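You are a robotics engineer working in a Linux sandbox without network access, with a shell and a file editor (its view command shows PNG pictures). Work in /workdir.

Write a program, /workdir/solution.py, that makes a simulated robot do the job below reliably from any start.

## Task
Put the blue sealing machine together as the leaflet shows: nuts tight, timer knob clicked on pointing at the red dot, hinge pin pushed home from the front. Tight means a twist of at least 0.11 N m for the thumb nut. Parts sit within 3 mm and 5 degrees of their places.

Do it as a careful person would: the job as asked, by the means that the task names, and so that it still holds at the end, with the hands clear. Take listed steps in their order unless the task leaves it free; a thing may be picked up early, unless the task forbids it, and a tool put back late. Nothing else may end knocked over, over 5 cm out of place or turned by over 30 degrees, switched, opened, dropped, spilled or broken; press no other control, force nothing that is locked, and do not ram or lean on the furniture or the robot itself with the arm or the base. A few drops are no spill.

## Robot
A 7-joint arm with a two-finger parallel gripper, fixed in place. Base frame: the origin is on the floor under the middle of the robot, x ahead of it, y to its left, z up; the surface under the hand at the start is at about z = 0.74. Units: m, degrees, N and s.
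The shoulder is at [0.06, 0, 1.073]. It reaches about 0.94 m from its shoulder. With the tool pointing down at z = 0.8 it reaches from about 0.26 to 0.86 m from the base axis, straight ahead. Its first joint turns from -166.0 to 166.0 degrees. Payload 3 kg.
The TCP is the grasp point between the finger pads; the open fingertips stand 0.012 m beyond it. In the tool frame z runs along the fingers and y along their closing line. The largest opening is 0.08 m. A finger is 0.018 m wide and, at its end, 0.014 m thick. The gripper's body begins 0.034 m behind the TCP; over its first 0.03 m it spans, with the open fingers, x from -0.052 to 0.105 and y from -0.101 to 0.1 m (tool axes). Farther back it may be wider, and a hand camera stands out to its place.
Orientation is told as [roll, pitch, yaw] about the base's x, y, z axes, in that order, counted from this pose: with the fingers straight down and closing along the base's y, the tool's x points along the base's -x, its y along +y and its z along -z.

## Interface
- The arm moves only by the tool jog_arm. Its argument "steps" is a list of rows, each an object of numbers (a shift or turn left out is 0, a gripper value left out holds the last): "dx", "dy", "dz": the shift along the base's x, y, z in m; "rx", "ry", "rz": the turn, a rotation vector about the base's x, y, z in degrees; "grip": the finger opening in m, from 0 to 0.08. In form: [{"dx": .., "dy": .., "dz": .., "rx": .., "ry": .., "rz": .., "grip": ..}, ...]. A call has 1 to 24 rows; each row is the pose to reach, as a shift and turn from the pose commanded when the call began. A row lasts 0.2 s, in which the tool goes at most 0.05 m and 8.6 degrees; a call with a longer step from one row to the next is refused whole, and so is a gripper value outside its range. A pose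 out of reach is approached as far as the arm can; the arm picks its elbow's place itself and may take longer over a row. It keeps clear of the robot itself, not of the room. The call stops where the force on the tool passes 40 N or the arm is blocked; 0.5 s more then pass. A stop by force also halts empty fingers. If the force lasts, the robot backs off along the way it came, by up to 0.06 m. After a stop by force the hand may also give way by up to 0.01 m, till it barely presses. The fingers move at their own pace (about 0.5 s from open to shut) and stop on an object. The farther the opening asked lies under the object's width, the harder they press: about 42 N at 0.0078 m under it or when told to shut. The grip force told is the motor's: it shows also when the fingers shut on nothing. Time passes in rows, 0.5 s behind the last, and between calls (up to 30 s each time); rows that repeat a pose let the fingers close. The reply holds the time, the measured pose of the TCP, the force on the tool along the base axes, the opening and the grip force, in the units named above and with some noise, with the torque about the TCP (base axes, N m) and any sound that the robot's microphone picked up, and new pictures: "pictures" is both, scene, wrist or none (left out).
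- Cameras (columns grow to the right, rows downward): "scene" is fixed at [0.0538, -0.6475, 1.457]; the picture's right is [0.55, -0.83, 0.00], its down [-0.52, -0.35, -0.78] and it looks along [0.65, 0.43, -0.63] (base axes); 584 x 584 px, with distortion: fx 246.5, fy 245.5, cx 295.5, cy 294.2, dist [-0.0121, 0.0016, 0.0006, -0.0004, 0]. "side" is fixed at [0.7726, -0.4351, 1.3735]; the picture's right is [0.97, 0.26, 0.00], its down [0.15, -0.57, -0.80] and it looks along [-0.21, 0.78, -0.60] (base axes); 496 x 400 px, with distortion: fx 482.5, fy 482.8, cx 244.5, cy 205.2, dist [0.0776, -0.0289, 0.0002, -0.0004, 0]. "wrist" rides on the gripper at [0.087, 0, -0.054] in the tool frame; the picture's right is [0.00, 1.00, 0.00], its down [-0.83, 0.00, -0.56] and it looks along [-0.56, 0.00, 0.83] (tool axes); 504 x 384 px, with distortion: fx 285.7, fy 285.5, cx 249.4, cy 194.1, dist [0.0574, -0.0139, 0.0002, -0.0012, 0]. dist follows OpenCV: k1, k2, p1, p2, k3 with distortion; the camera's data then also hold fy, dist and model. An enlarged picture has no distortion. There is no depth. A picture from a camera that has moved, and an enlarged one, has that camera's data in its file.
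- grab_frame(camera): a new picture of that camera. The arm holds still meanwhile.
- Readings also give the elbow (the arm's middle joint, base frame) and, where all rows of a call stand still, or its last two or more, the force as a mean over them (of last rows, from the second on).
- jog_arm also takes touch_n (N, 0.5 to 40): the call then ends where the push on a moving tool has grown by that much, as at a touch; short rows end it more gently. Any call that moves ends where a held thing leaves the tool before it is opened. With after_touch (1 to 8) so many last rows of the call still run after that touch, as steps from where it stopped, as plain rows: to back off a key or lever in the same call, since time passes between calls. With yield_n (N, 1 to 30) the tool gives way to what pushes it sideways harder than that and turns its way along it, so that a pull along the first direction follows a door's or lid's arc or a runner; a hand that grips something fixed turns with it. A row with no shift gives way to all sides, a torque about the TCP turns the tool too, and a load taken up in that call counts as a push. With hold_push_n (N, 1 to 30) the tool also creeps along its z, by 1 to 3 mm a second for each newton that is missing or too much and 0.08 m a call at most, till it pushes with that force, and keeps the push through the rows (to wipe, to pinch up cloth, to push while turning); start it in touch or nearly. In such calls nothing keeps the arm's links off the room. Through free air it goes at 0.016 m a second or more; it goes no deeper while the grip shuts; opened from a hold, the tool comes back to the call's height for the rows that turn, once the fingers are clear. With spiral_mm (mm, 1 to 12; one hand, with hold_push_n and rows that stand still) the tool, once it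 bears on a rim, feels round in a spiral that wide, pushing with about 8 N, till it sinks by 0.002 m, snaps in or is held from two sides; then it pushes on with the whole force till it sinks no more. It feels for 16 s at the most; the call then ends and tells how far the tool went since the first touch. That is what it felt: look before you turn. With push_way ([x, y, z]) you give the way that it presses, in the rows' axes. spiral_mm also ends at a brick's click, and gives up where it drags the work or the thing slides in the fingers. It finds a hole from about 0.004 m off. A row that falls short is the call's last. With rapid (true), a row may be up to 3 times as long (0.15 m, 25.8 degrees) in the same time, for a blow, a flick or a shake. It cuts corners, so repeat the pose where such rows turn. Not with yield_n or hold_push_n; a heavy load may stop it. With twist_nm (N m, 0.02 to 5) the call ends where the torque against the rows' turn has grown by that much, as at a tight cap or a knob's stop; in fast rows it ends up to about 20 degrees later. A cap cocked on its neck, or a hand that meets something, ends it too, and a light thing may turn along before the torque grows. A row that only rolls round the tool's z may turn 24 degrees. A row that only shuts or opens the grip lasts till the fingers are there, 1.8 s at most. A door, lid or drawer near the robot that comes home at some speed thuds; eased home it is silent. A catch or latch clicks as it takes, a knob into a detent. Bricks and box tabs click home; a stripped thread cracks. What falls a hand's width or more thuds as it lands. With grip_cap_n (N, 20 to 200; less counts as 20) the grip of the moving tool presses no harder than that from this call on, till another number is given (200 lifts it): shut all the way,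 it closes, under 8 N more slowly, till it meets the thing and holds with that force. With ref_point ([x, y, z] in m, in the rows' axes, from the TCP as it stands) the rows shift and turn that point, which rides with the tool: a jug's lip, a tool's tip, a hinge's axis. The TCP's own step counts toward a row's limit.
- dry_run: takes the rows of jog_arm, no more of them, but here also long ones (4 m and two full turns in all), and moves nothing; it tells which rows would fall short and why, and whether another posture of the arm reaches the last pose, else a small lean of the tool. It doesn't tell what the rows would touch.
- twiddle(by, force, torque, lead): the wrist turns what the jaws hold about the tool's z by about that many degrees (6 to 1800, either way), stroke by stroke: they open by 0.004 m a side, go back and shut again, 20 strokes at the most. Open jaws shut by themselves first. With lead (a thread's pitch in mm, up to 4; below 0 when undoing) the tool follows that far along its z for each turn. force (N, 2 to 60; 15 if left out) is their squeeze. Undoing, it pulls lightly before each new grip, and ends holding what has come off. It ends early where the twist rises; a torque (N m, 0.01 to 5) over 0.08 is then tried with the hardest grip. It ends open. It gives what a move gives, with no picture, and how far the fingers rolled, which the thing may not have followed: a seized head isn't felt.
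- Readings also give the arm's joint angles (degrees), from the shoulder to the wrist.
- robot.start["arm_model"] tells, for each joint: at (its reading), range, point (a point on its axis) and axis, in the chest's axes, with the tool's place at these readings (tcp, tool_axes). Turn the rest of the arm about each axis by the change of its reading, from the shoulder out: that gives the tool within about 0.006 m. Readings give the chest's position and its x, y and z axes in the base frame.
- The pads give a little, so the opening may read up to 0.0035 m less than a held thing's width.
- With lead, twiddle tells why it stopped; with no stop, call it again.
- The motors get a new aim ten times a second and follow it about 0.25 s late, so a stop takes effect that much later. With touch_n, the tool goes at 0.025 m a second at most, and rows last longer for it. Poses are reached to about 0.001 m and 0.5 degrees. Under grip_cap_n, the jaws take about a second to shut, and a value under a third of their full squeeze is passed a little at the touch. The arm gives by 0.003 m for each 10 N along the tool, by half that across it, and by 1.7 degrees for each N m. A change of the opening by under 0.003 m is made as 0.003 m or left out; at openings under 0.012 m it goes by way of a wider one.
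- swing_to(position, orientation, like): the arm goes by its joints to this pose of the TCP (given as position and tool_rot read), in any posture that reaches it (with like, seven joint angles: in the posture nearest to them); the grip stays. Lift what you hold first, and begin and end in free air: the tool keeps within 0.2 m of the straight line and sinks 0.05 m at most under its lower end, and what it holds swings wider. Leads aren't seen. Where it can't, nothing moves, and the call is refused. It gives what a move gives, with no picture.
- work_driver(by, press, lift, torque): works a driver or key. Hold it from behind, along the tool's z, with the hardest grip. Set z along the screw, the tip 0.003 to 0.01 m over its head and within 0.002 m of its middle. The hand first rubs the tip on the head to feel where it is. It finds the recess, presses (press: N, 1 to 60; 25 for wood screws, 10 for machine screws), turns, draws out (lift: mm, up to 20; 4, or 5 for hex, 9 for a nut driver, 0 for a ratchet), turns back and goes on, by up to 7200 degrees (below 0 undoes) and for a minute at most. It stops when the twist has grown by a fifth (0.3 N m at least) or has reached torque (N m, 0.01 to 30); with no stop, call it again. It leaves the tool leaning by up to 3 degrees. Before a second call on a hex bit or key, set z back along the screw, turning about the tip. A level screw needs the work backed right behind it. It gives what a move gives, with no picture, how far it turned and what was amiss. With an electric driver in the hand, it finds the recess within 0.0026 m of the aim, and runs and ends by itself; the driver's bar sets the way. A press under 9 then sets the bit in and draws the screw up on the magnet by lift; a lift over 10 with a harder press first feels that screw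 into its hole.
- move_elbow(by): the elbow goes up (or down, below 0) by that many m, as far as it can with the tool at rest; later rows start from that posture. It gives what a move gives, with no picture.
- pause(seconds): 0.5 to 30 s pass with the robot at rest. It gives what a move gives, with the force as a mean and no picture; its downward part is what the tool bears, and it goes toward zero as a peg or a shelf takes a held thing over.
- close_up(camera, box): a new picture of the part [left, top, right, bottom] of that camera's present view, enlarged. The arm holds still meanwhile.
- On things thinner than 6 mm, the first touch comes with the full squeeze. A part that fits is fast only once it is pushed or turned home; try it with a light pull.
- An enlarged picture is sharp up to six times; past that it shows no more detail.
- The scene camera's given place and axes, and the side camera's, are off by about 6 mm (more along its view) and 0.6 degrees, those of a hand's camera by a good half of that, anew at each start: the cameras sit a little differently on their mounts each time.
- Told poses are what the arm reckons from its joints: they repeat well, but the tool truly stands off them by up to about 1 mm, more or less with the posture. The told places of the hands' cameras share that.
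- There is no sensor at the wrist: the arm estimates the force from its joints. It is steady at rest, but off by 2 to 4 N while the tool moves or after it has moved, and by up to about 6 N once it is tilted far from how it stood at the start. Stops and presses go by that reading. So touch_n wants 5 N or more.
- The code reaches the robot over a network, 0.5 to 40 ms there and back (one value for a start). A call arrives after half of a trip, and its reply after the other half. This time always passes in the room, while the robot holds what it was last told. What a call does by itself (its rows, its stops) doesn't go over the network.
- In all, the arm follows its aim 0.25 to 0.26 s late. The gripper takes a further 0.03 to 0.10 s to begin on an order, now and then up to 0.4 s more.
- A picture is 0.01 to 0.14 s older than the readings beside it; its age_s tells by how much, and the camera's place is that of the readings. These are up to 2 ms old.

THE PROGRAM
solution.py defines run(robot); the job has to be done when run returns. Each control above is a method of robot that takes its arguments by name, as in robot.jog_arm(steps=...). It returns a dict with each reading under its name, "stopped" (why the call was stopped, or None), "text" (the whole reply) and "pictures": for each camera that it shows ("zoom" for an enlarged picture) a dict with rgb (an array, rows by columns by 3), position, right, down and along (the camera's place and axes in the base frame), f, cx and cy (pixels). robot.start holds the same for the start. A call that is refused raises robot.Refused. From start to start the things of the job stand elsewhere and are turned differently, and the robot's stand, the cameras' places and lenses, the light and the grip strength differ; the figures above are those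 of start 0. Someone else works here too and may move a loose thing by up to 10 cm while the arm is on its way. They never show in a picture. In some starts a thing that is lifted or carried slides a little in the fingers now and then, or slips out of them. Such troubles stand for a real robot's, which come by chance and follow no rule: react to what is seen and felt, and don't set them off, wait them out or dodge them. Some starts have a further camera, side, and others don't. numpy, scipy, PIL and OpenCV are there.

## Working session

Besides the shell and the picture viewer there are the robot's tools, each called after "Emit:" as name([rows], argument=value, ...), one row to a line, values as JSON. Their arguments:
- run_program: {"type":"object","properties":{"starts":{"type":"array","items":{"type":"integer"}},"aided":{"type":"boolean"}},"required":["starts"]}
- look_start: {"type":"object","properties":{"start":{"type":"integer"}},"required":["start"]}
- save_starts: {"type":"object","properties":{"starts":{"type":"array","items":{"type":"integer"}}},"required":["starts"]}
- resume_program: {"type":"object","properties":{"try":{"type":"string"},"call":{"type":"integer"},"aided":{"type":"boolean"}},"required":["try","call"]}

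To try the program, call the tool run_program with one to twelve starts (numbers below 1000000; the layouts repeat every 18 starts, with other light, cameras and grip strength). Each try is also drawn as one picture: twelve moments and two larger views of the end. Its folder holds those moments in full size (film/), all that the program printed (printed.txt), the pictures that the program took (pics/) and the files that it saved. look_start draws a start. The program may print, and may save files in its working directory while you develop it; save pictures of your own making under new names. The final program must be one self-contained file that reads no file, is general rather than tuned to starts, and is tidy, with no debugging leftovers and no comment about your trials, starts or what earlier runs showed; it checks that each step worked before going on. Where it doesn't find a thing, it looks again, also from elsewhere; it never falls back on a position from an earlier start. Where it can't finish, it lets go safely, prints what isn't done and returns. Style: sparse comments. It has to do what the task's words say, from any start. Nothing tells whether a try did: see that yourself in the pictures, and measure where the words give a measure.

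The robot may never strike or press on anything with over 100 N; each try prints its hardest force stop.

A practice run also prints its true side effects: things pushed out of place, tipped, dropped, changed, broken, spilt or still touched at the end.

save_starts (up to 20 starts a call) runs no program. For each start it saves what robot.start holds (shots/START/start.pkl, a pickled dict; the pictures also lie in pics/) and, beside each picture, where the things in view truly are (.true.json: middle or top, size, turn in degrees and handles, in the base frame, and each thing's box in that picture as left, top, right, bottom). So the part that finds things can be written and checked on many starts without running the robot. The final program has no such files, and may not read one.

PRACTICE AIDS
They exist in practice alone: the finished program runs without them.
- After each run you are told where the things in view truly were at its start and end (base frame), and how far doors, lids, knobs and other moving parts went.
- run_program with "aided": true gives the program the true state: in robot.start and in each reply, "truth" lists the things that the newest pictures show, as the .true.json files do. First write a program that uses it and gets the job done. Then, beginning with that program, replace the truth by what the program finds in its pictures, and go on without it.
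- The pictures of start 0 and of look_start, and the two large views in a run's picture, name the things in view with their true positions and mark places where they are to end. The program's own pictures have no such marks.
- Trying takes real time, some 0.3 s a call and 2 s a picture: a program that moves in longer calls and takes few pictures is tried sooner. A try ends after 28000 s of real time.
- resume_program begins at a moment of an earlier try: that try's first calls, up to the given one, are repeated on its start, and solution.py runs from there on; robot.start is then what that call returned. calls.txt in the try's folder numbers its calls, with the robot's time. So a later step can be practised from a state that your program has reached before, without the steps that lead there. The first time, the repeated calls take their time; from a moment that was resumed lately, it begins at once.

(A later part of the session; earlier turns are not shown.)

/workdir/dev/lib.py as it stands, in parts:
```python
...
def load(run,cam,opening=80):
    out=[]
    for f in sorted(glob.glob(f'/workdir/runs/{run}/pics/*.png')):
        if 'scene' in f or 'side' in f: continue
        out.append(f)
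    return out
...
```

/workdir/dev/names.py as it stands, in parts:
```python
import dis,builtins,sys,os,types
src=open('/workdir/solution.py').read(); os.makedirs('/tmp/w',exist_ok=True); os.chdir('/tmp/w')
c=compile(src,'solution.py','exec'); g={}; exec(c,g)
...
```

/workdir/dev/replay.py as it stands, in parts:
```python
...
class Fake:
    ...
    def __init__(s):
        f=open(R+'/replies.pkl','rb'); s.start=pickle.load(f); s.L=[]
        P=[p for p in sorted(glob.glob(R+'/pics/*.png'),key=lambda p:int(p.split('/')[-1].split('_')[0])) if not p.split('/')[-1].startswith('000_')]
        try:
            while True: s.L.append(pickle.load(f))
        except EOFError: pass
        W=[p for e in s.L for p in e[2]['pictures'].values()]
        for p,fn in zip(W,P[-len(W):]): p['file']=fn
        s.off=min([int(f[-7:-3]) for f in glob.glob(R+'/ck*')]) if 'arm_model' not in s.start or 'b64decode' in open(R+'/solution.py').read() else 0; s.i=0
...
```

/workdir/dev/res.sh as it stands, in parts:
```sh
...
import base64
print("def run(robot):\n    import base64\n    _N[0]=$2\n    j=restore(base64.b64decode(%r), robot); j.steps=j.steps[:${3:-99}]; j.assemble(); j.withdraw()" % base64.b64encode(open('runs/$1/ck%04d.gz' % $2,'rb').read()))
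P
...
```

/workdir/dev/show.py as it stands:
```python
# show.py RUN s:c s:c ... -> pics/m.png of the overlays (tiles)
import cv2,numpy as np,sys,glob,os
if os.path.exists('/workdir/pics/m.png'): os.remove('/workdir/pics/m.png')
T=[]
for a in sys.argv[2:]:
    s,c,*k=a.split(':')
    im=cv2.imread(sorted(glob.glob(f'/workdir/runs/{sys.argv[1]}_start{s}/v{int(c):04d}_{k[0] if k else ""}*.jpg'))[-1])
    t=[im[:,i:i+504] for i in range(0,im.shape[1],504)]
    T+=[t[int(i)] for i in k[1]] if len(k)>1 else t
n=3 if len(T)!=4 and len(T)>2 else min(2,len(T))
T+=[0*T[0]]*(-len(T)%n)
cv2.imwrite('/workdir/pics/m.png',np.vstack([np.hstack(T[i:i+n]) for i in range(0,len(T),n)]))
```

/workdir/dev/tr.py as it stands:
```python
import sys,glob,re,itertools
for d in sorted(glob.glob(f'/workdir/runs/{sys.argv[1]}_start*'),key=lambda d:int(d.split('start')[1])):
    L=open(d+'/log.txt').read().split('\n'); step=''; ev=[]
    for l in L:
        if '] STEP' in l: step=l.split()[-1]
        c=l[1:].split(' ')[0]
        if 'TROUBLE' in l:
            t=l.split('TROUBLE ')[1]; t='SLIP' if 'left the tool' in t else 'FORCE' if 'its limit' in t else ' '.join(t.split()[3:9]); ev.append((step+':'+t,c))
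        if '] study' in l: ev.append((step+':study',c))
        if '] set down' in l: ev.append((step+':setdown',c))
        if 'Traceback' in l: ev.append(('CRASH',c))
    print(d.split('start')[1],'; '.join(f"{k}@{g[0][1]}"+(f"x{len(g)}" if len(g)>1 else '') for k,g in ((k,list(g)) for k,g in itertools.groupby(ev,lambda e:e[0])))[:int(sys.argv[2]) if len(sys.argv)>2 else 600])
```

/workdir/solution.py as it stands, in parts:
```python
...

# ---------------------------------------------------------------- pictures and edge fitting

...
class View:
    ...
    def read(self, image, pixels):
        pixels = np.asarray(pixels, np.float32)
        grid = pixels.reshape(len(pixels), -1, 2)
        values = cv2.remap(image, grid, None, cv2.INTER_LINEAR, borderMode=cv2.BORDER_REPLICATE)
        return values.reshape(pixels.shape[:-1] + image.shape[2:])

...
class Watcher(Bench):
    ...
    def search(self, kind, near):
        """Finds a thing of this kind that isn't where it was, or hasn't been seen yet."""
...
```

Emit:
run_program(starts=[54,56,57,60,62,68], aided=true)

```text
start 54: the program ran to its end; ended at 895 s after 718 calls; force stops 0; side effects: none; picture: runs/023_start54/film.png
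truly, at the start (base frame, m): sealer base middle [0.695, 0.236, 0.788], turned -102.0 degrees; insulating bar middle [0.606, 0.602, 0.754], turned 13.0 degrees; heating wire middle [0.626, 0.514, 0.753], turned 13.0 degrees; wire cover middle [0.616, 0.557, 0.756], turned 13.0 degrees; clamp plate middle [0.596, 0.644, 0.753], turned 13.0 degrees; clamp plate middle [0.635, 0.474, 0.753], turned 13.0 degrees; pressing arm middle [0.471, 0.321, 0.755], turned -85.0 degrees; hinge pin middle [0.485, 0.108, 0.767], turned -60.0 degrees; thumb nut middle [0.556, 0.1, 0.747], turned 87.0 degrees; thumb nut middle [0.585, 0.044, 0.747], turned 86.0 degrees; thumb nut middle [0.65, 0.011, 0.747], turned 88.0 degrees; thumb nut middle [0.607, -0.009, 0.747], turned 116.0 degrees; timer knob middle [0.834, 0.109, 0.748], turned -80.0 degrees; tartlet insert middle [0.525, -0.166, 0.751], turned -91.0 degrees; pin block middle [0.485, 0.108, 0.761], turned -60.0 degrees; short divider middle [0.6, -0.166, 0.759], turned -90.0 degrees
truly, at the end (base frame, m): sealer base middle [0.695, 0.236, 0.788], turned -102.0 degrees; insulating bar middle [0.691, 0.217, 0.8], turned 78.0 degrees; heating wire middle [0.691, 0.217, 0.804], turned 78.0 degrees; wire cover middle [0.69, 0.218, 0.802], turned 78.0 degrees; clamp plate middle [0.665, 0.221, 0.801], turned 78.0 degrees; clamp plate middle [0.716, 0.212, 0.801], turned 78.0 degrees; pressing arm middle [0.5, 0.253, 0.754], turned 119.0 degrees; hinge pin middle [0.485, 0.108, 0.767], turned -60.0 degrees; thumb nut middle [0.705, 0.158, 0.815], turned 116.0 degrees; thumb nut middle [0.677, 0.276, 0.815], turned 117.0 degrees; thumb nut middle [0.655, 0.168, 0.814], turned 72.0 degrees; thumb nut middle [0.727, 0.265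, 0.815], turned 134.0 degrees; timer knob middle [0.64, 0.114, 0.807], turned -101.0 degrees; pin block middle [0.485, 0.108, 0.761], turned -60.0 degrees; parts rest middle [0.616, 0.558, 0.746], turned -77.0 degrees
Gave up: the fingers didn't close on the pressing arm. Not fitted: pressing arm, hinge pin.

start 56: the program ran to its end; ended at 374 s after 288 calls; force stops 0; side effects: none; picture: runs/023_start56/film.png
truly, at the start (base frame, m): sealer base middle [0.446, 0.659, 0.788], turned -48.0 degrees; insulating bar middle [0.132, 0.749, 0.754], turned 48.0 degrees; heating wire middle [0.2, 0.688, 0.753], turned 48.0 degrees; wire cover middle [0.167, 0.718, 0.756], turned 48.0 degrees; clamp plate middle [0.101, 0.778, 0.753], turned 48.0 degrees; clamp plate middle [0.23, 0.661, 0.753], turned 48.0 degrees; pressing arm middle [0.295, 0.504, 0.755], turned -165.0 degrees; hinge pin middle [0.508, 0.438, 0.767], turned -66.0 degrees; thumb nut middle [0.425, 0.448, 0.747], turned 140.0 degrees; thumb nut middle [0.571, 0.372, 0.747], turned 155.0 degrees; thumb nut middle [0.667, 0.583, 0.747], turned 104.0 degrees; thumb nut middle [0.621, 0.597, 0.747], turned -119.0 degrees; timer knob middle [0.67, 0.511, 0.748], turned 34.0 degrees; tartlet insert middle [0.63, 0.254, 0.751], turned -46.0 degrees; short divider middle [0.683, 0.307, 0.759], turned -45.0 degrees; pin block middle [0.508, 0.438, 0.761], turned -66.0 degrees
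truly, at the end (base frame, m): sealer base middle [0.446, 0.659, 0.788], turned -48.0 degrees; insulating bar middle [0.459, 0.645, 0.8], turned 132.0 degrees; heating wire middle [0.459, 0.645, 0.804], turned 132.0 degrees; wire cover middle [0.458, 0.644, 0.802], turned 132.0 degrees; clamp plate middle [0.084, 0.791, 0.741], turned 47.0 degrees; clamp plate middle [0.478, 0.661, 0.801], turned 132.0 degrees; pressing arm middle [0.295, 0.504, 0.755], turned -165.0 degrees; hinge pin middle [0.508, 0.438, 0.767], turned -66.0 degrees; thumb nut middle [0.425, 0.448, 0.747], turned 140.0 degrees; thumb nut middle [0.571, 0.372, 0.747], turned 155.0 degrees; thumb nut middle [0.667, 0.583, 0.747], turned 104.0 degrees; thumb nut middle [0.621, 0.597, 0.747], turned -119.0 degrees; timer knob middle [0.67, 0.511, 0.748], turned 34.0 degrees; parts rest middle [0.166, 0.719, 0.746], turned -42.0 degrees
Gave up: the fingers didn't close on the clamp plate. Not fitted: clamp plate, thumb nut, thumb nut, thumb nut, thumb nut, wire cover, timer knob, pressing arm, hinge pin.

start 57: the program ran to its end; ended at 474 s after 346 calls; force stops 2, the hardest at 40 N; side effects: none; picture: runs/023_start57/film.png
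truly, at the start (base frame, m): sealer base middle [0.491, 0.127, 0.788], turned 84.0 degrees; insulating bar middle [0.652, 0.52, 0.754], turned -14.0 degrees; heating wire middle [0.629, 0.431, 0.753], turned -14.0 degrees; wire cover middle [0.64, 0.475, 0.756], turned -14.0 degrees; clamp plate middle [0.663, 0.561, 0.753], turned -14.0 degrees; clamp plate middle [0.619, 0.392, 0.753], turned -14.0 degrees; pressing arm middle [0.753, 0.168, 0.755], turned -111.0 degrees; hinge pin middle [0.615, 0.004, 0.767], turned -72.0 degrees; thumb nut middle [0.654, 0.08, 0.747], turned 65.0 degrees; thumb nut middle [0.687, -0.069, 0.747], turned 78.0 degrees; thumb nut middle [0.737, -0.012, 0.747], turned 21.0 degrees; thumb nut middle [0.855, -0.072, 0.747], turned 123.0 degrees; timer knob middle [0.891, -0.029, 0.748], turned -171.0 degrees; parts rest middle [0.641, 0.476, 0.746], turned -104.0 degrees
truly, at the end (base frame, m): sealer base middle [0.491, 0.127, 0.788], turned 84.0 degrees; insulating bar middle [0.492, 0.148, 0.8], turned 84.0 degrees; heating wire middle [0.493, 0.146, 0.804], turned 84.0 degrees; wire cover middle [0.492, 0.147, 0.802], turned 84.0 degrees; clamp plate middle [0.663, 0.561, 0.753], turned -14.0 degrees; clamp plate middle [0.709, 0.172, 0.741], turned 72.0 degrees; pressing arm middle [0.753, 0.168, 0.755], turned -111.0 degrees; hinge pin middle [0.615, 0.004, 0.767], turned -72.0 degrees; thumb nut middle [0.654, 0.08, 0.747], turned 65.0 degrees; thumb nut middle [0.687, -0.069, 0.747], turned 78.0 degrees; thumb nut middle [0.737, -0.012, 0.747], turned 21.0 degrees; thumb nut middle [0.855, -0.072, 0.747], turned 123.0 degrees; timer knob middle [0.891, -0.029, 0.748], turned -171.0 degrees; pin block middle [0.616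, 0.004, 0.761], turned -72.0 degrees; sealer leaflet middle [0.975, 0.225, 0.873], turned -88.0 degrees; parts rest middle [0.641, 0.476, 0.746], turned -104.0 degrees
Gave up: the clamp plate can't be taken as it lies. Not fitted: clamp plate, clamp plate, thumb nut, thumb nut, thumb nut, thumb nut, wire cover, timer knob, pressing arm, hinge pin.

start 60: the program ran to its end; ended at 1384 s after 850 calls; force stops 0; side effects: none; picture: runs/023_start60/film.png
truly, at the start (base frame, m): sealer base middle [0.758, 0.059, 0.788], turned -89.0 degrees; insulating bar middle [0.735, 0.402, 0.754], turned -23.0 degrees; heating wire middle [0.7, 0.319, 0.753], turned -23.0 degrees; wire cover middle [0.718, 0.36, 0.756], turned -23.0 degrees; clamp plate middle [0.752, 0.442, 0.753], turned -23.0 degrees; clamp plate middle [0.684, 0.281, 0.753], turned -23.0 degrees; pressing arm middle [0.582, 0.055, 0.755], turned -80.0 degrees; hinge pin middle [0.527, -0.192, 0.767], turned -80.0 degrees; thumb nut middle [0.647, -0.16, 0.747], turned 109.0 degrees; thumb nut middle [0.743, -0.134, 0.747], turned 102.0 degrees; thumb nut middle [0.604, -0.144, 0.747], turned 23.0 degrees; thumb nut middle [0.67, -0.098, 0.747], turned -153.0 degrees; timer knob middle [0.819, -0.189, 0.748], turned -16.0 degrees; pin block middle [0.527, -0.192, 0.761], turned -80.0 degrees
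truly, at the end (base frame, m): sealer base middle [0.758, 0.059, 0.788], turned -89.0 degrees; insulating bar middle [0.758, 0.039, 0.8], turned 91.0 degrees; heating wire middle [0.759, 0.039, 0.804], turned 91.0 degrees; wire cover middle [0.759, 0.039, 0.802], turned 91.0 degrees; clamp plate middle [0.734, 0.039, 0.801], turned 90.0 degrees; clamp plate middle [0.784, 0.04, 0.801], turned 91.0 degrees; pressing arm middle [0.582, 0.055, 0.755], turned -80.0 degrees; hinge pin middle [0.527, -0.192, 0.767], turned -80.0 degrees; thumb nut middle [0.732, 0.094, 0.815], turned 126.0 degrees; thumb nut middle [0.734, -0.016, 0.815], turned 72.0 degrees; thumb nut middle [0.785, -0.015, 0.815], turned 41.0 degrees; thumb nut middle [0.783, 0.095, 0.815], turned 69.0 degrees; timer knob middle [0.727, -0.178, 0.749], turned -56.0 degrees; pin block middle [0.527, -0.192, 0.761], turned -80.0 degrees; long divider middle [0.68, -0.366, 0.759], turned -90.0 degrees; short divider middle [0.64, -0.366, 0.759], turned -90.0 degrees
Gave up: the fingers didn't close on the timer knob. Not fitted: timer knob, pressing arm, hinge pin.

start 62: the program ran to its end; ended at 1470 s after 887 calls; force stops 1, the hardest at 40 N; side effects: none; picture: runs/023_start62/film.png
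truly, at the start (base frame, m): sealer base middle [0.8, 0.281, 0.788], turned -97.0 degrees; insulating bar middle [0.609, 0.618, 0.754], turned 4.0 degrees; heating wire middle [0.615, 0.527, 0.753], turned 4.0 degrees; wire cover middle [0.612, 0.572, 0.756], turned 4.0 degrees; clamp plate middle [0.606, 0.661, 0.753], turned 4.0 degrees; clamp plate middle [0.618, 0.486, 0.753], turned 4.0 degrees; pressing arm middle [0.637, 0.286, 0.755], turned -70.0 degrees; hinge pin middle [0.564, 0.074, 0.767], turned -101.0 degrees; thumb nut middle [0.665, 0.098, 0.747], turned 92.0 degrees; thumb nut middle [0.682, -0.025, 0.747], turned 137.0 degrees; thumb nut middle [0.723, 0.075, 0.747], turned 102.0 degrees; thumb nut middle [0.626, 0.105, 0.747], turned 103.0 degrees; timer knob middle [0.822, 0.041, 0.748], turned -9.0 degrees; pin block middle [0.565, 0.073, 0.761], turned -101.0 degrees; tartlet insert middle [0.575, -0.116, 0.751], turned -91.0 degrees; short divider middle [0.65, -0.116, 0.759], turned -90.0 degrees
truly, at the end (base frame, m): sealer base middle [0.8, 0.281, 0.788], turned -97.0 degrees; insulating bar middle [0.798, 0.261, 0.8], turned 83.0 degrees; heating wire middle [0.798, 0.262, 0.804], turned 83.0 degrees; wire cover middle [0.798, 0.262, 0.802], turned 83.0 degrees; clamp plate middle [0.772, 0.263, 0.801], turned 83.0 degrees; clamp plate middle [0.823, 0.258, 0.801], turned 83.0 degrees; pressing arm middle [0.637, 0.286, 0.755], turned -70.0 degrees; hinge pin middle [0.564, 0.074, 0.767], turned -101.0 degrees; thumb nut middle [0.778, 0.319, 0.815], turned 100.0 degrees; thumb nut middle [0.677, 0.026, 0.748], turned 48.0 degrees; thumb nut middle [0.723, 0.075, 0.747], turned 102.0 degrees; thumb nut middle [0.816, 0.204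, 0.815], turned 104.0 degrees; timer knob middle [0.822, 0.041, 0.748], turned -9.0 degrees; pin block middle [0.565, 0.073, 0.761], turned -101.0 degrees; short divider middle [0.646, -0.116, 0.759], turned -88.0 degrees; short divider middle [0.688, -0.117, 0.759], turned -89.0 degrees
Gave up: stopped in row 10: the force on the tool passed its limit at 40 N (the readings are from after the stop); the commanded pose is now the measured one. Not fitted: thumb nut, thumb nut, wire cover, timer knob, pressing arm, hinge pin.

start 68: the program ran to its end; ended at 1155 s after 755 calls; force stops 0; side effects: none; picture: runs/023_start68/film.png
truly, at the start (base frame, m): sealer base middle [0.778, 0.097, 0.788], turned -102.0 degrees; insulating bar middle [0.756, 0.436, 0.754], turned -1.0 degrees; heating wire middle [0.754, 0.345, 0.753], turned -1.0 degrees; wire cover middle [0.755, 0.39, 0.756], turned -1.0 degrees; clamp plate middle [0.757, 0.479, 0.753], turned -1.0 degrees; clamp plate middle [0.753, 0.304, 0.753], turned -1.0 degrees; pressing arm middle [0.603, 0.093, 0.755], turned -66.0 degrees; hinge pin middle [0.68, -0.217, 0.767], turned -88.0 degrees; thumb nut middle [0.625, -0.098, 0.747], turned 63.0 degrees; thumb nut middle [0.572, -0.129, 0.747], turned 108.0 degrees; thumb nut middle [0.682, -0.144, 0.747], turned 105.0 degrees; thumb nut middle [0.724, -0.114, 0.747], turned 126.0 degrees; timer knob middle [0.813, -0.094, 0.748], turned -65.0 degrees
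truly, at the end (base frame, m): sealer base middle [0.777, 0.097, 0.788], turned -102.0 degrees; insulating bar middle [0.774, 0.077, 0.8], turned 78.0 degrees; heating wire middle [0.774, 0.078, 0.804], turned 78.0 degrees; wire cover middle [0.774, 0.077, 0.802], turned 78.0 degrees; clamp plate middle [0.748, 0.082, 0.801], turned 78.0 degrees; clamp plate middle [0.798, 0.072, 0.801], turned 78.0 degrees; pressing arm middle [0.603, 0.093, 0.755], turned -66.0 degrees; hinge pin middle [0.68, -0.217, 0.767], turned -88.0 degrees; thumb nut middle [0.76, 0.136, 0.815], turned 65.0 degrees; thumb nut middle [0.787, 0.018, 0.815], turned 129.0 degrees; thumb nut middle [0.81, 0.126, 0.815], turned 79.0 degrees; thumb nut middle [0.737, 0.029, 0.815], turned 86.0 degrees; timer knob middle [0.695, -0.107, 0.749], turned -9.0 degrees
Gave up: no timer knob is to be seen. Not fitted: timer knob, pressing arm, hinge pin.
```

```bash
cd /workdir; python dev/tr.py 023 1200
```

```text
54 bar:SLIP@32; bar:study@39; wire:SLIP@74; wire:study@81; cover:study@118; cover:SLIP@128; cover:study@135; plate:SLIP@170; plate:study@177; plate:SLIP@216; plate:study@223; nut:SLIP@261; nut:study@270; nut:SLIP@306; nut:study@315; nut:SLIP@351; nut:study@360; nut:SLIP@396; nut:study@405; knob:SLIP@445; knob:study@456; arm:SLIP@502; arm:study@509; arm:close on the pressing arm@517; arm:study@526x4; arm:close on the pressing arm@558; arm:study@567x6; arm:doesn't go down@634; arm:setdown@637; arm:doesn't go down@664x2; arm:setdown@685; arm:study@698; arm:close on the pressing arm@707x2
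56 bar:SLIP@32; bar:study@39; wire:SLIP@74; wire:study@81; cover:SLIP@118; cover:study@125; plate:SLIP@162; plate:study@169; plate:SLIP@204; plate:study@211; plate:SLIP@220; plate:study@227; plate:close on the clamp plate@236x6
57 bar:SLIP@36; bar:study@43; bar:doesn't go down@64; bar:setdown@67; wire:SLIP@108; wire:study@115; wire:doesn't go down@138; wire:setdown@141; wire:FORCE@143; wire:doesn't go down@161; wire:setdown@164; cover:SLIP@205; cover:study@212; plate:SLIP@249; plate:study@256; plate:doesn't go down@279; plate:setdown@282; plate:SLIP@299; plate:study@306; plate:can't be taken as it lies@308; plate:study@315; plate:can't be taken as it lies@317; plate:study@324; plate:can't be taken as it lies@326; plate:study@333; plate:can't be taken as it lies@335; plate:study@342; plate:can't be taken as it lies@344
60 bar:SLIP@32; bar:study@39; wire:SLIP@75; wire:study@82; cover:SLIP@118; cover:study@125; plate:SLIP@163; plate:study@170; plate:SLIP@208; plate:study@215; nut:SLIP@254; nut:study@263; nut:SLIP@297; nut:study@306; nut:SLIP@340; nut:study@349; nut:SLIP@387; nut:study@396; knob:study@437x4; knob:SLIP@472; knob:study@481; knob:setdown@491; knob:study@506x2; knob:setdown@527; knob:study@539x2; knob:setdown@568; knob:study@582x3; knob:setdown@640; knob:study@652; knob:close on the timer knob@662; knob:setdown@672; knob:study@685; knob:setdown@695; knob:study@729; knob:close on the timer knob@739x3; knob:doesn't show as it should@768; knob:study@779x3; knob:setdown@813; knob:study@827; knob:close on the timer knob@837x2
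62 bar:SLIP@32; bar:study@39; wire:SLIP@80; wire:study@87; cover:SLIP@124; cover:study@131; plate:SLIP@166; plate:study@173; plate:SLIP@208; plate:study@215; nut:SLIP@251; nut:study@260; nut:SLIP@294; nut:study@303; nut:SLIP@337; nut:study@346; nut:setdown@356; nut:study@370x2; nut:setdown@394; nut:study@407x2; nut:doesn't show as it should@425; nut:study@435x3; nut:setdown@465; nut:study@478x4; nut:doesn't show as it should@513; nut:study@523x2; nut:doesn't show as it should@541; nut:study@551x2; nut:setdown@575; nut:study@588x2; nut:setdown@612; nut:study@625x3; nut:setdown@664; nut:study@677x2; nut:doesn't show as it should@697; nut:study@707x2; nut:doesn't show as it should@727; nut:study@737x2; nut:setdown@759; nut:study@772x2; nut:setdown@791; nut:study@804x3; nut:doesn't show as it should@833; nut:study@843x4; nut:FORCE@885
68 bar:SLIP@32; bar:study@39; wire:SLIP@74; wire:study@81; cover:SLIP@122; cover:study@129; plate:SLIP@164; plate:study@171; plate:SLIP@208; plate:study@215; nut:SLIP@253; nut:study@262; nut:SLIP@296; nut:study@305; nut:doesn't show as it should@311; nut:study@320; nut:SLIP@356; nut:study@365; nut:SLIP@400; nut:study@409; knob:study@445; knob:SLIP@456; knob:study@481x2; knob:doesn't show as it should@497; knob:study@507x3; knob:doesn't show as it should@533; knob:study@545; knob:doesn't show as it should@552; knob:study@564; knob:doesn't show as it should@571; knob:study@581; knob:doesn't show as it should@588; knob:study@600; knob:doesn't show as it should@607; knob:study@619; knob:setdown@629; knob:study@642; knob:setdown@652; knob:study@665; knob:setdown@675; knob:study@688x5; knob:is to be seen@753
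```

```bash
cd /workdir; cat > dev/tl.py <<'E'
# tl.py RUN start name from to : log interleaved with the truth of a part
import sys,pickle,numpy as np,re
d=f'/workdir/runs/{sys.argv[1]}_start{sys.argv[2]}'; name=sys.argv[3]; a,b=int(sys.argv[4]),int(sys.argv[5]); pat=sys.argv[6] if len(sys.argv)>6 else r'\]    |STEP|lined|press <'
L=[(int(l[1:].split()[0]),l.rstrip()[:150]) for l in open(d+'/log.txt') if l.startswith('[')]
i=L[0][0] if 'b64decode' in open(d+'/solution.py').read() else 0
L=[l for l in L if not re.search(pat,l[1])]
f=open(d+'/replies.pkl','rb'); pickle.load(f); seen=set()
try:
    while True:
        n,k,r=pickle.load(f); i+=1
        if not r['pictures']: continue
        T=r.get('truth') or []; T=T if isinstance(T,list) else T['things']
        for t in T:
            if name in t['name']:
                key=(*np.round(np.array(t['centre'])*1000).astype(int).tolist(),round(t['yaw']),round(t.get('tilt',0)))
                if key not in seen: seen.add(key); L.append((i-.5,f'   TRUE@{i} {key}'))
except EOFError: pass
for c,l in sorted(L,key=lambda l:l[0]):
    if a<=c<=b: print(re.sub(r' t\d+\]',']',l))
E
python dev/tl.py 023 62 nut 335 470
```

```text
[335] take thumb nut hold <-0.9 0.2 14.5|r0.0 p-12.0 y-15.0> 0 err <-0.3 -0.2 -0.1|r0.2 p0.2 y0.3> 16.20 35.00 slack 209.44
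[337] TROUBLE TEST the held thing left the tool
   TRUE@340 (683, -57, 747, -130, 180)
[340] candidate thumb nut <681.0 -57.2 756.4|r-180.0 p0.0 y-0.0> 0.85
[346] study thumb nut <681.4 -57.4 756.6|r-179.8 p0.1 y0.6> [0.47, 0.91, 0.18, 0.46, 0.91, 0.14]
[349] confirm thumb nut <681.2 -57.2 756.4|r-179.8 p0.1 y0.6> 0.92
[356] take thumb nut hold <-1.4 -1.2 2.1|r179.8 p24.2 y40.5> 0 err <0.5 -0.2 0.7|r0.1 p0.1 y0.0> 17.00 34.50 slack 222.71
[356] set down <671.3 28.5 756.4|r0.0 p43.0 y137.3> <669.9 29.7 755.3|r-123.1 p44.5 y-157.3>
   TRUE@364 (677, 29, 748, 47, 90)
[364] candidate thumb nut <711.8 71.5 753.0|r-0.0 p0.0 y-0.0> 0.49
[370] study thumb nut <719.9 75.0 762.0|r-179.9 p0.2 y0.1> [0.0, 0.08, 0.03, 0.0, 0.02, 0.08]
[376] candidate thumb nut <669.2 33.7 748.7|r178.1 p90.0 y135.3> 0.61
[383] study thumb nut <669.6 33.7 750.3|r0.1 p89.8 y-43.3> [0.22, 0.14, 0.84, 0.22, 0.22, 0.17]
[386] confirm thumb nut <669.6 33.9 750.2|r0.0 p89.8 y-43.3> 0.79
[394] take thumb nut hold <-4.9 0.0 4.4|r180.0 p47.2 y-0.0> 0 err <0.5 0.2 -0.6|r-0.1 p0.0 y0.1> 16.00 34.60 slack 237.17
[394] set down <672.7 27.1 755.0|r0.0 p43.0 y137.3> <669.5 30.1 750.2|r0.2 p89.8 y-42.7>
   TRUE@401 (677, 26, 748, 47, 90)
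[401] candidate thumb nut <711.7 72.7 753.1|r-0.0 p0.0 y-0.0> 0.53
[407] study thumb nut <716.6 70.0 754.4|r0.2 p0.3 y0.2> [0.0, 0.01, 0.03, 0.18, 0.07, 0.03]
[411] candidate thumb nut <670.1 31.2 748.4|r-178.6 p90.0 y138.6> 0.50
[418] study thumb nut <670.0 30.8 749.1|r0.4 p89.9 y-42.5> [0.28, 0.18, 0.83, 0.26, 0.16, 0.15]
[421] confirm thumb nut <670.0 30.5 749.1|r-0.3 p89.9 y-43.1> 0.79
[425] TROUBLE the thumb nut doesn't show as it should
[429] candidate thumb nut <711.0 72.5 753.2|r-0.0 p0.0 y0.0> 0.54
[435] study thumb nut <721.0 70.5 759.8|r-1.7 p89.9 y118.6> [0.0, 0.07, 0.08, 0.0, 0.06, 0.08]
[441] candidate thumb nut <724.6 71.8 752.8|r-0.0 p-0.0 y-0.0> 0.70
[448] study thumb nut <720.2 75.1 762.1|r-179.7 p0.4 y0.0> [0.0, 0.08, 0.08, 0.0, 0.03, 0.06]
[448] candidate thumb nut <669.5 30.1 749.0|r150.5 p90.0 y110.7> 0.65
[454] study thumb nut <669.9 30.6 749.9|r1.6 p89.8 y-41.1> [0.21, 0.22, 0.85, 0.22, 0.16, 0.18]
[457] confirm thumb nut <669.7 30.4 749.8|r1.3 p89.8 y-41.4> 0.78
[465] take thumb nut hold <-5.2 0.0 4.4|r180.0 p47.2 y-0.0> 0 err <0.2 -0.3 -0.7|r-0.1 p-0.1 y0.1> 16.00 34.40 slack 238.30
[465] set down <672.9 26.9 755.2|r0.0 p43.0 y137.3> <669.5 30.1 750.2|r1.1 p89.7 y-41.7>
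```

```bash
cd /workdir; grep '^\[425 ' runs/023_start62/log.txt | head -2; grep '^\[497 \|^\[49[0-4] ' runs/023_start68/log.txt | cut -c1-150| head -5; python dev/tl.py 023 68 knob 660 760 | head -30; python dev/show.py 023 62:425 68:497 60:768
```

```text
[425 t578]    take nut <672.0 28.5 748.3|r-1.9 p90.0 y-45.0> moved <0.8 -0.2 2.8|r0.3 p0.1 y-0.0> 0.22
[425 t578] TROUBLE the thumb nut doesn't show as it should
[490 t627]    merit_of knob <804.6 -142.9 742.0|r-0.6 p-0.2 y-138.4> moved <0.9 0.1 1.1|r-0.6 p-0.2 y88.1> 0.22
[490 t627]    merit_of knob <804.6 -142.9 756.5|r-179.8 p0.5 y-0.1> moved <0.6 0.6 1.7|r0.2 p-0.5 y0.1> 0.46
[490 t627]    merit_of knob <810.1 -148.3 750.0|r-87.5 p74.4 y47.0> moved <-1.0 -0.4 0.6|r0.0 p-0.7 y-0.6> 0.90
[490 t627]    merit_of knob <804.5 -142.9 741.9|r-0.9 p-0.2 y-144.2> moved <-0.9 -2.7 -0.1|r-0.9 p-0.2 y85.4> 0.23
[490 t627]    merit_of knob <803.8 -142.1 756.4|r179.6 p-0.2 y0.2> moved <2.9 -2.4 2.6|r-0.4 p0.2 y-0.2> 0.50
[665] study timer knob <693.6 -115.0 757.3|r179.3 p0.1 y-0.9> [0.28, 0.65, 0.38, 0.26, 0.57, 0.33]
[668] confirm timer knob <693.9 -115.0 757.4|r179.3 p0.1 y-0.9> 0.63
[675] take timer knob hold <-1.4 1.3 2.9|r-179.5 p24.5 y-40.7> 0 err <-0.1 0.3 -0.1|r-0.1 p-0.1 y0.2> 18.20 26.60 slack 191.50
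[675] set down <699.3 -104.3 756.5|r0.0 p43.0 y-98.9> <698.8 -107.8 755.9|r122.1 p44.1 y-165.0>
   TRUE@682 (695, -107, 749, -9, 90)
[682] candidate timer knob <694.1 -106.8 757.7|r180.0 p0.0 y-0.0> 0.38
[688] study timer knob <693.2 -108.7 758.8|r179.7 p-0.2 y-0.1> [0.23, 0.43, 0.33, 0.21, 0.4, 0.34]
[702] candidate timer knob <705.5 -108.3 770.4|r-180.0 p-0.0 y-0.0> 0.40
[709] study timer knob <685.1 -107.4 754.6|r176.3 p89.5 y171.6> [0.18, 0.31, 0.2, 0.2, 0.21, 0.33]
[721] candidate timer knob <758.6 153.3 818.2|r180.0 p-0.0 y0.0> 0.39
[727] study timer knob <771.7 158.9 803.1|r0.1 p-0.3 y-102.8> [0.17, 0.3, 0.29, 0.34, 0.22, 0.23]
[733] candidate timer knob <687.6 -111.0 770.0|r-180.0 p0.0 y0.0> 0.51
[739] study timer knob <689.9 -104.6 767.8|r179.3 p0.3 y-0.3> [0.21, 0.33, 0.27, 0.21, 0.3, 0.29]
[743] candidate timer knob <779.4 2.8 801.6|r-0.0 p-0.0 y81.5> 0.39
[749] study timer knob <784.7 35.5 822.9|r-179.9 p-0.3 y0.2> [0.15, 0.37, 0.12, 0.19, 0.36, 0.29]
[753] TROUBLE no timer knob is to be seen
[755] end 1574.74 272.31
```

View /workdir/pics/m.png

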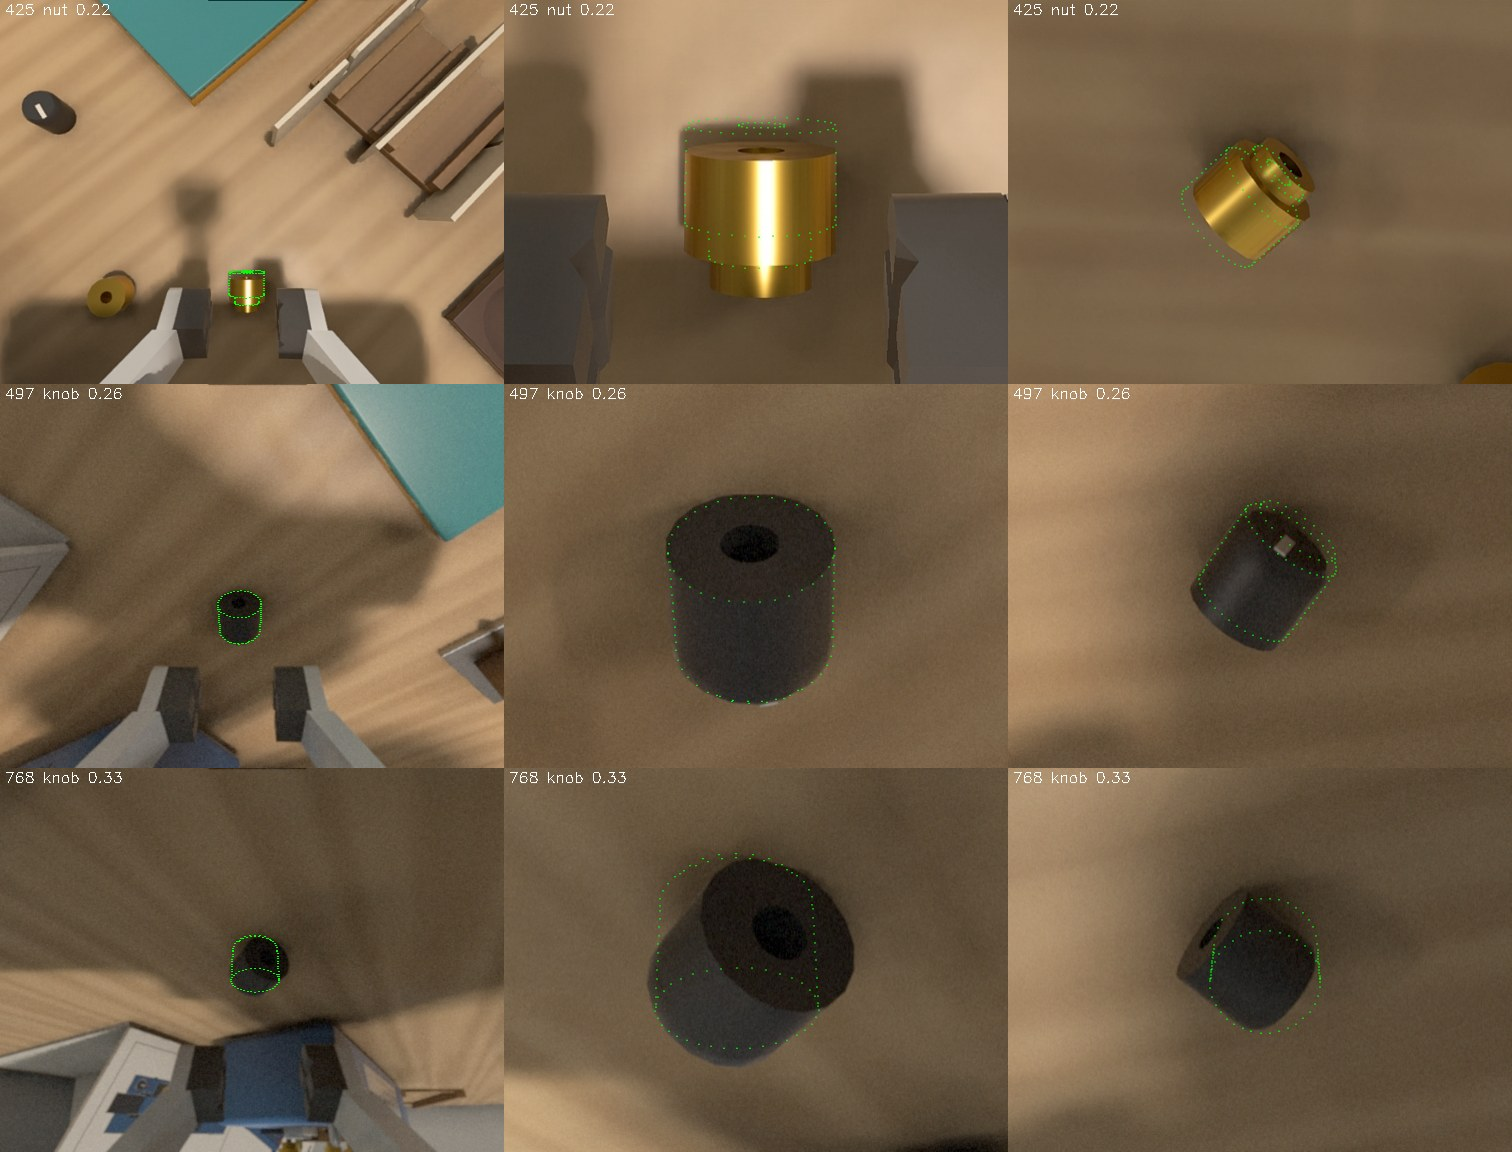

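```bash
cd /workdir; python dev/tl.py 023 54 pressing 498 560 | head -14; python dev/tl.py 023 56 plate 200 250; python dev/tl.py 023 57 bar 36 67 'STEP|merit_of|refit_base';  python dev/show.py 023 54:514 56:233 57:64
```

```text
[500] take pressing arm hold <163.0 0.0 5.6|r0.0 p0.0 y180.0> 0 err <0.4 -0.3 0.4|r-0.1 p-0.3 y0.1> 27.80 27.30 slack 288.82
[502] TROUBLE TEST the held thing left the tool
   TRUE@505 (472, 323, 755, -85, 0)
[505] candidate pressing arm <458.2 458.1 760.7|r-0.0 p-0.0 y-85.1> 0.85
[509] study pressing arm <458.2 458.4 760.1|r-2.1 p-0.2 y-85.1> [0.66, 0.68]
[511] confirm pressing arm <458.1 458.8 760.0|r-2.1 p-0.2 y-85.1> 0.33 <458.0 459.6 759.6|r-2.1 p-0.2 y-85.1> 0.81
   TRUE@513 (566, 327, 757, -69, 29)
   TRUE@514 (566, 327, 757, -69, 32)
[517] take pressing arm hold <163.0 0.0 5.6|r0.0 p0.0 y180.0> 0 err <0.1 -0.4 -0.6|r-0.2 p-0.0 y-0.1> 0.00 21.50 slack 280.14
[517] TROUBLE the fingers didn't close on the pressing arm
   TRUE@520 (565, 327, 757, -69, 33)
[520] confirm pressing arm <457.5 459.5 759.4|r-2.1 p-0.2 y-84.6> 0.00
[522] candidate pressing arm <513.8 452.3 762.3|r0.0 p-0.0 y-70.5> 0.30
[526] study pressing arm <511.5 452.6 759.7|r8.3 p0.3 y-69.4> [0.62, 0.62]
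[202] take clamp plate hold <-6.0 -0.0 9.4|r0.0 p0.0 y0.0> 0 err <0.2 -0.1 -0.1|r-0.0 p0.1 y0.1> 22.90 26.80 slack 25.80
[204] TROUBLE TEST the held thing left the tool
   TRUE@207 (99, 777, 753, 48, 0)
[207] candidate clamp plate <98.8 776.9 752.9|r0.0 p0.0 y47.8> 0.88
[211] study clamp plate <98.9 776.6 753.0|r-1.5 p0.1 y47.8> [0.86, 0.85]
[213] confirm clamp plate <98.9 776.8 753.0|r-1.5 p0.1 y47.8> 0.95 <98.9 776.8 753.0|r-1.5 p0.1 y47.8> 0.95
[219] take clamp plate hold <-6.0 0.0 9.4|r0.0 p0.0 y0.0> 0 err <0.6 -0.4 0.2|r0.2 p0.1 y0.0> 22.90 27.30 slack 23.30
[220] TROUBLE stopped in row 4: the held thing left the tool; the commanded pose is now the measured one
   TRUE@223 (84, 791, 741, 47, 0)
[223] candidate clamp plate <83.4 790.6 740.7|r0.0 p0.0 y46.8> 0.64
[227] study clamp plate <83.7 790.4 740.8|r-2.1 p0.0 y46.9> [0.77, 0.75]
[229] confirm clamp plate <83.6 790.3 740.9|r-2.1 p0.0 y46.9> 0.80 <83.6 790.3 741.1|r-2.1 p0.0 y46.9> 0.80
[236] take clamp plate hold <-7.1 -0.1 12.2|r-0.0 p-6.0 y-0.0> 0 err <-0.2 -0.0 3.5|r0.0 p-0.0 y-0.3> 0.00 21.50 slack 22.31
[236] TROUBLE the fingers didn't close on the clamp plate
[239] confirm clamp plate <83.5 790.1 741.0|r-2.0 p0.1 y46.9> 0.80 <83.5 790.1 741.0|r-2.0 p0.1 y46.9> 0.80
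[246] take clamp plate hold <-7.1 -0.1 12.3|r-0.0 p-6.0 y0.0> 0 err <0.2 0.1 3.4|r0.1 p0.2 y-0.3> 0.00 21.50 slack 22.51
[246] TROUBLE the fingers didn't close on the clamp plate
[249] confirm clamp plate <83.4 790.3 741.0|r-2.0 p0.0 y46.9> 0.80 <83.4 790.3 741.1|r-2.0 p0.0 y46.9> 0.81
[36] TROUBLE TEST the held thing left the tool
   TRUE@39 (652, 519, 754, -14, 0)
[39] candidate insulating bar <651.3 517.7 750.9|r-0.0 p0.0 y165.5> 0.68
[43] study insulating bar <651.5 518.1 750.3|r-3.6 p0.2 y165.5> [0.87, 0.03, 0.87, 0.03]
[45] confirm insulating bar <651.0 518.3 750.5|r-3.6 p0.2 y165.6> 0.99
[45]    confirm plate <662.0 560.4 751.0|r-0.0 p0.0 y165.4> moved <0.3 0.4 -0.2|r-0.0 p-0.0 y-0.0> 0.89
[45]    confirm cover <639.3 474.6 751.1|r-0.0 p0.1 y165.5> moved <1.0 0.2 0.0|r0.0 p0.0 y-0.0> 0.68
[48]    take bar <651.3 518.4 751.0|r-3.6 p0.1 y165.5> moved <-0.2 -0.2 0.5|r0.0 p-0.1 y-0.0> 0.80
[51] take insulating bar hold <22.0 0.0 8.1|r0.0 p0.0 y180.0> 0 err <0.3 -0.1 -0.3|r0.2 p0.0 y-0.0> 12.90 41.00 slack 35.35
   TRUE@53 (493, 148, 863, 83, 3)
[55]    refit_held bar <492.5 146.6 859.0|r0.2 p0.9 y-96.8> moved <-0.3 0.0 0.4|r0.1 p0.6 y-0.1> 0.88
   TRUE@57 (493, 147, 821, 84, 4)
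[59]    refit_held bar <491.8 145.8 818.0|r0.4 p0.4 y-96.3> moved <0.0 0.0 0.1|r0.1 p-0.0 y0.0> 0.98
[60] lined <-0.2 0.1 -0.2|r0.4 p0.2 y0.1> slack 356.74
   TRUE@62 (493, 147, 808, 84, 3)
[64]    refit_held bar <492.0 146.0 804.5|r0.3 p0.1 y-96.5> moved <0.0 0.2 -0.0|r0.1 p-0.0 y-0.2> 0.98
[64] lay 3.80 <-0.4 0.1 7.8|r0.2 p-0.1 y-0.0> [-2.3 -0.1  0.5] stopped in row 7: the force on the tool changed by as much as was asked; the comma
[64] TROUBLE the insulating bar doesn't go down
   TRUE@66 (493, 147, 865, 84, 3)
[67]    refit_held bar <491.9 145.4 861.4|r0.3 p0.1 y-96.4> moved <-0.0 -0.1 -0.1|r0.0 p-0.1 y0.0> 0.86
[67] set down <665.8 205.1 749.3|r0.6 p0.5 y65.3> <675.0 225.0 741.7|r0.0 p0.0 y-114.9>Traceback (most recent call last):
  File "/workdir/dev/show.py", line 7, in <module>
    im=cv2.imread(sorted(glob.glob(f'/workdir/runs/{sys.argv[1]}_start{s}/v{int(c):04d}_{k[0] if k else ""}*.jpg'))[-1])
                  ~~~~~~~~~~~~~~~~~~~~~~~~~~~~~~~~~~~~~~~~~~~~~~~~~~~~~~~~~~~~~~~~~~~~~~~~~~~~~~~~~~~~~~~~~~~~~~~~~^^^^
IndexError: list index out of range
```

View /workdir/pics/m.png

```text
The path /workdir/pics/m.png does not exist. Please provide a valid path.
```

```bash
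cd /workdir; grep '^\(233\|234\|235\|236\) ' runs/023_start56/replies.txt | sed 's/joint angles[^|]*|//;s/joints allow[^|]*|//' | cut -c1-330; ls runs/023_start54/v05[2-6]* | tr '\n' ' '; python dev/show.py 023 54:526 54:567 56:232
```

```text
233 jog_arm {} 1 t: 301.6 | position: [0.0793, 0.7861, 0.774] | tool_rot: [-2.0, -6.1, 47.3] | wrist_force: [-0.3, -1.2, 1.6] | torque: [0.03, 0.08, 0.08] | grip_width: 0.0308 | finger_force: 0.1 |  joints allow a turn about the tool's z of: [80.0, -270.0]
234 jog_arm {'touch_n': 7} 11 t: 304.3 | position: [0.0787, 0.7858, 0.7565] | tool_rot: [-2.1, -6.0, 47.3] | wrist_force: [0.7, -1.0, 2.1] | torque: [-0.17, 0.09, 0.29] | grip_width: 0.0308 | finger_force: 0.2 |   stopped in row 11: the force on the tool changed by as much as was asked; the commanded pose now lies on the row's l
235 jog_arm {} 1 t: 305.0 | position: [0.0785, 0.7853, 0.7567] | tool_rot: [-2.0, -6.0, 47.2] | wrist_force: [1.5, -0.3, 0.1] | torque: [-0.06, 0.11, 0.19] | grip_width: 0.0308 | finger_force: 0.1 |  joints allow a turn about the tool's z of: [80.0, -270.0]
236 jog_arm {} 1 t: 305.9 | position: [0.0785, 0.7852, 0.7566] | tool_rot: [-2.0, -6.0, 46.7] | wrist_force: [0.7, -0.2, 0.1] | mean force: [0.87, -0.2, 0.14] | torque: [0.08, 0.15, 0.2] | grip_width: 0.0 | finger_force: 21.5 |  joints allow a turn about the tool's z of: [80.0, -270.0]
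runs/023_start54/v0520_arm.jpg runs/023_start54/v0526_arm.jpg runs/023_start54/v0528_arm.jpg runs/023_start54/v0534_arm.jpg runs/023_start54/v0536_arm.jpg runs/023_start54/v0542_arm.jpg runs/023_start54/v0544_arm.jpg runs/023_start54/v0550_arm.jpg runs/023_start54/v0552_arm.jpg runs/023_start54/v0555_arm.jpg runs/023_start54/v0561_arm.jpg runs/023_start54/v0567_arm.jpg runs/023_start54/v0569_arm.jpg 
```

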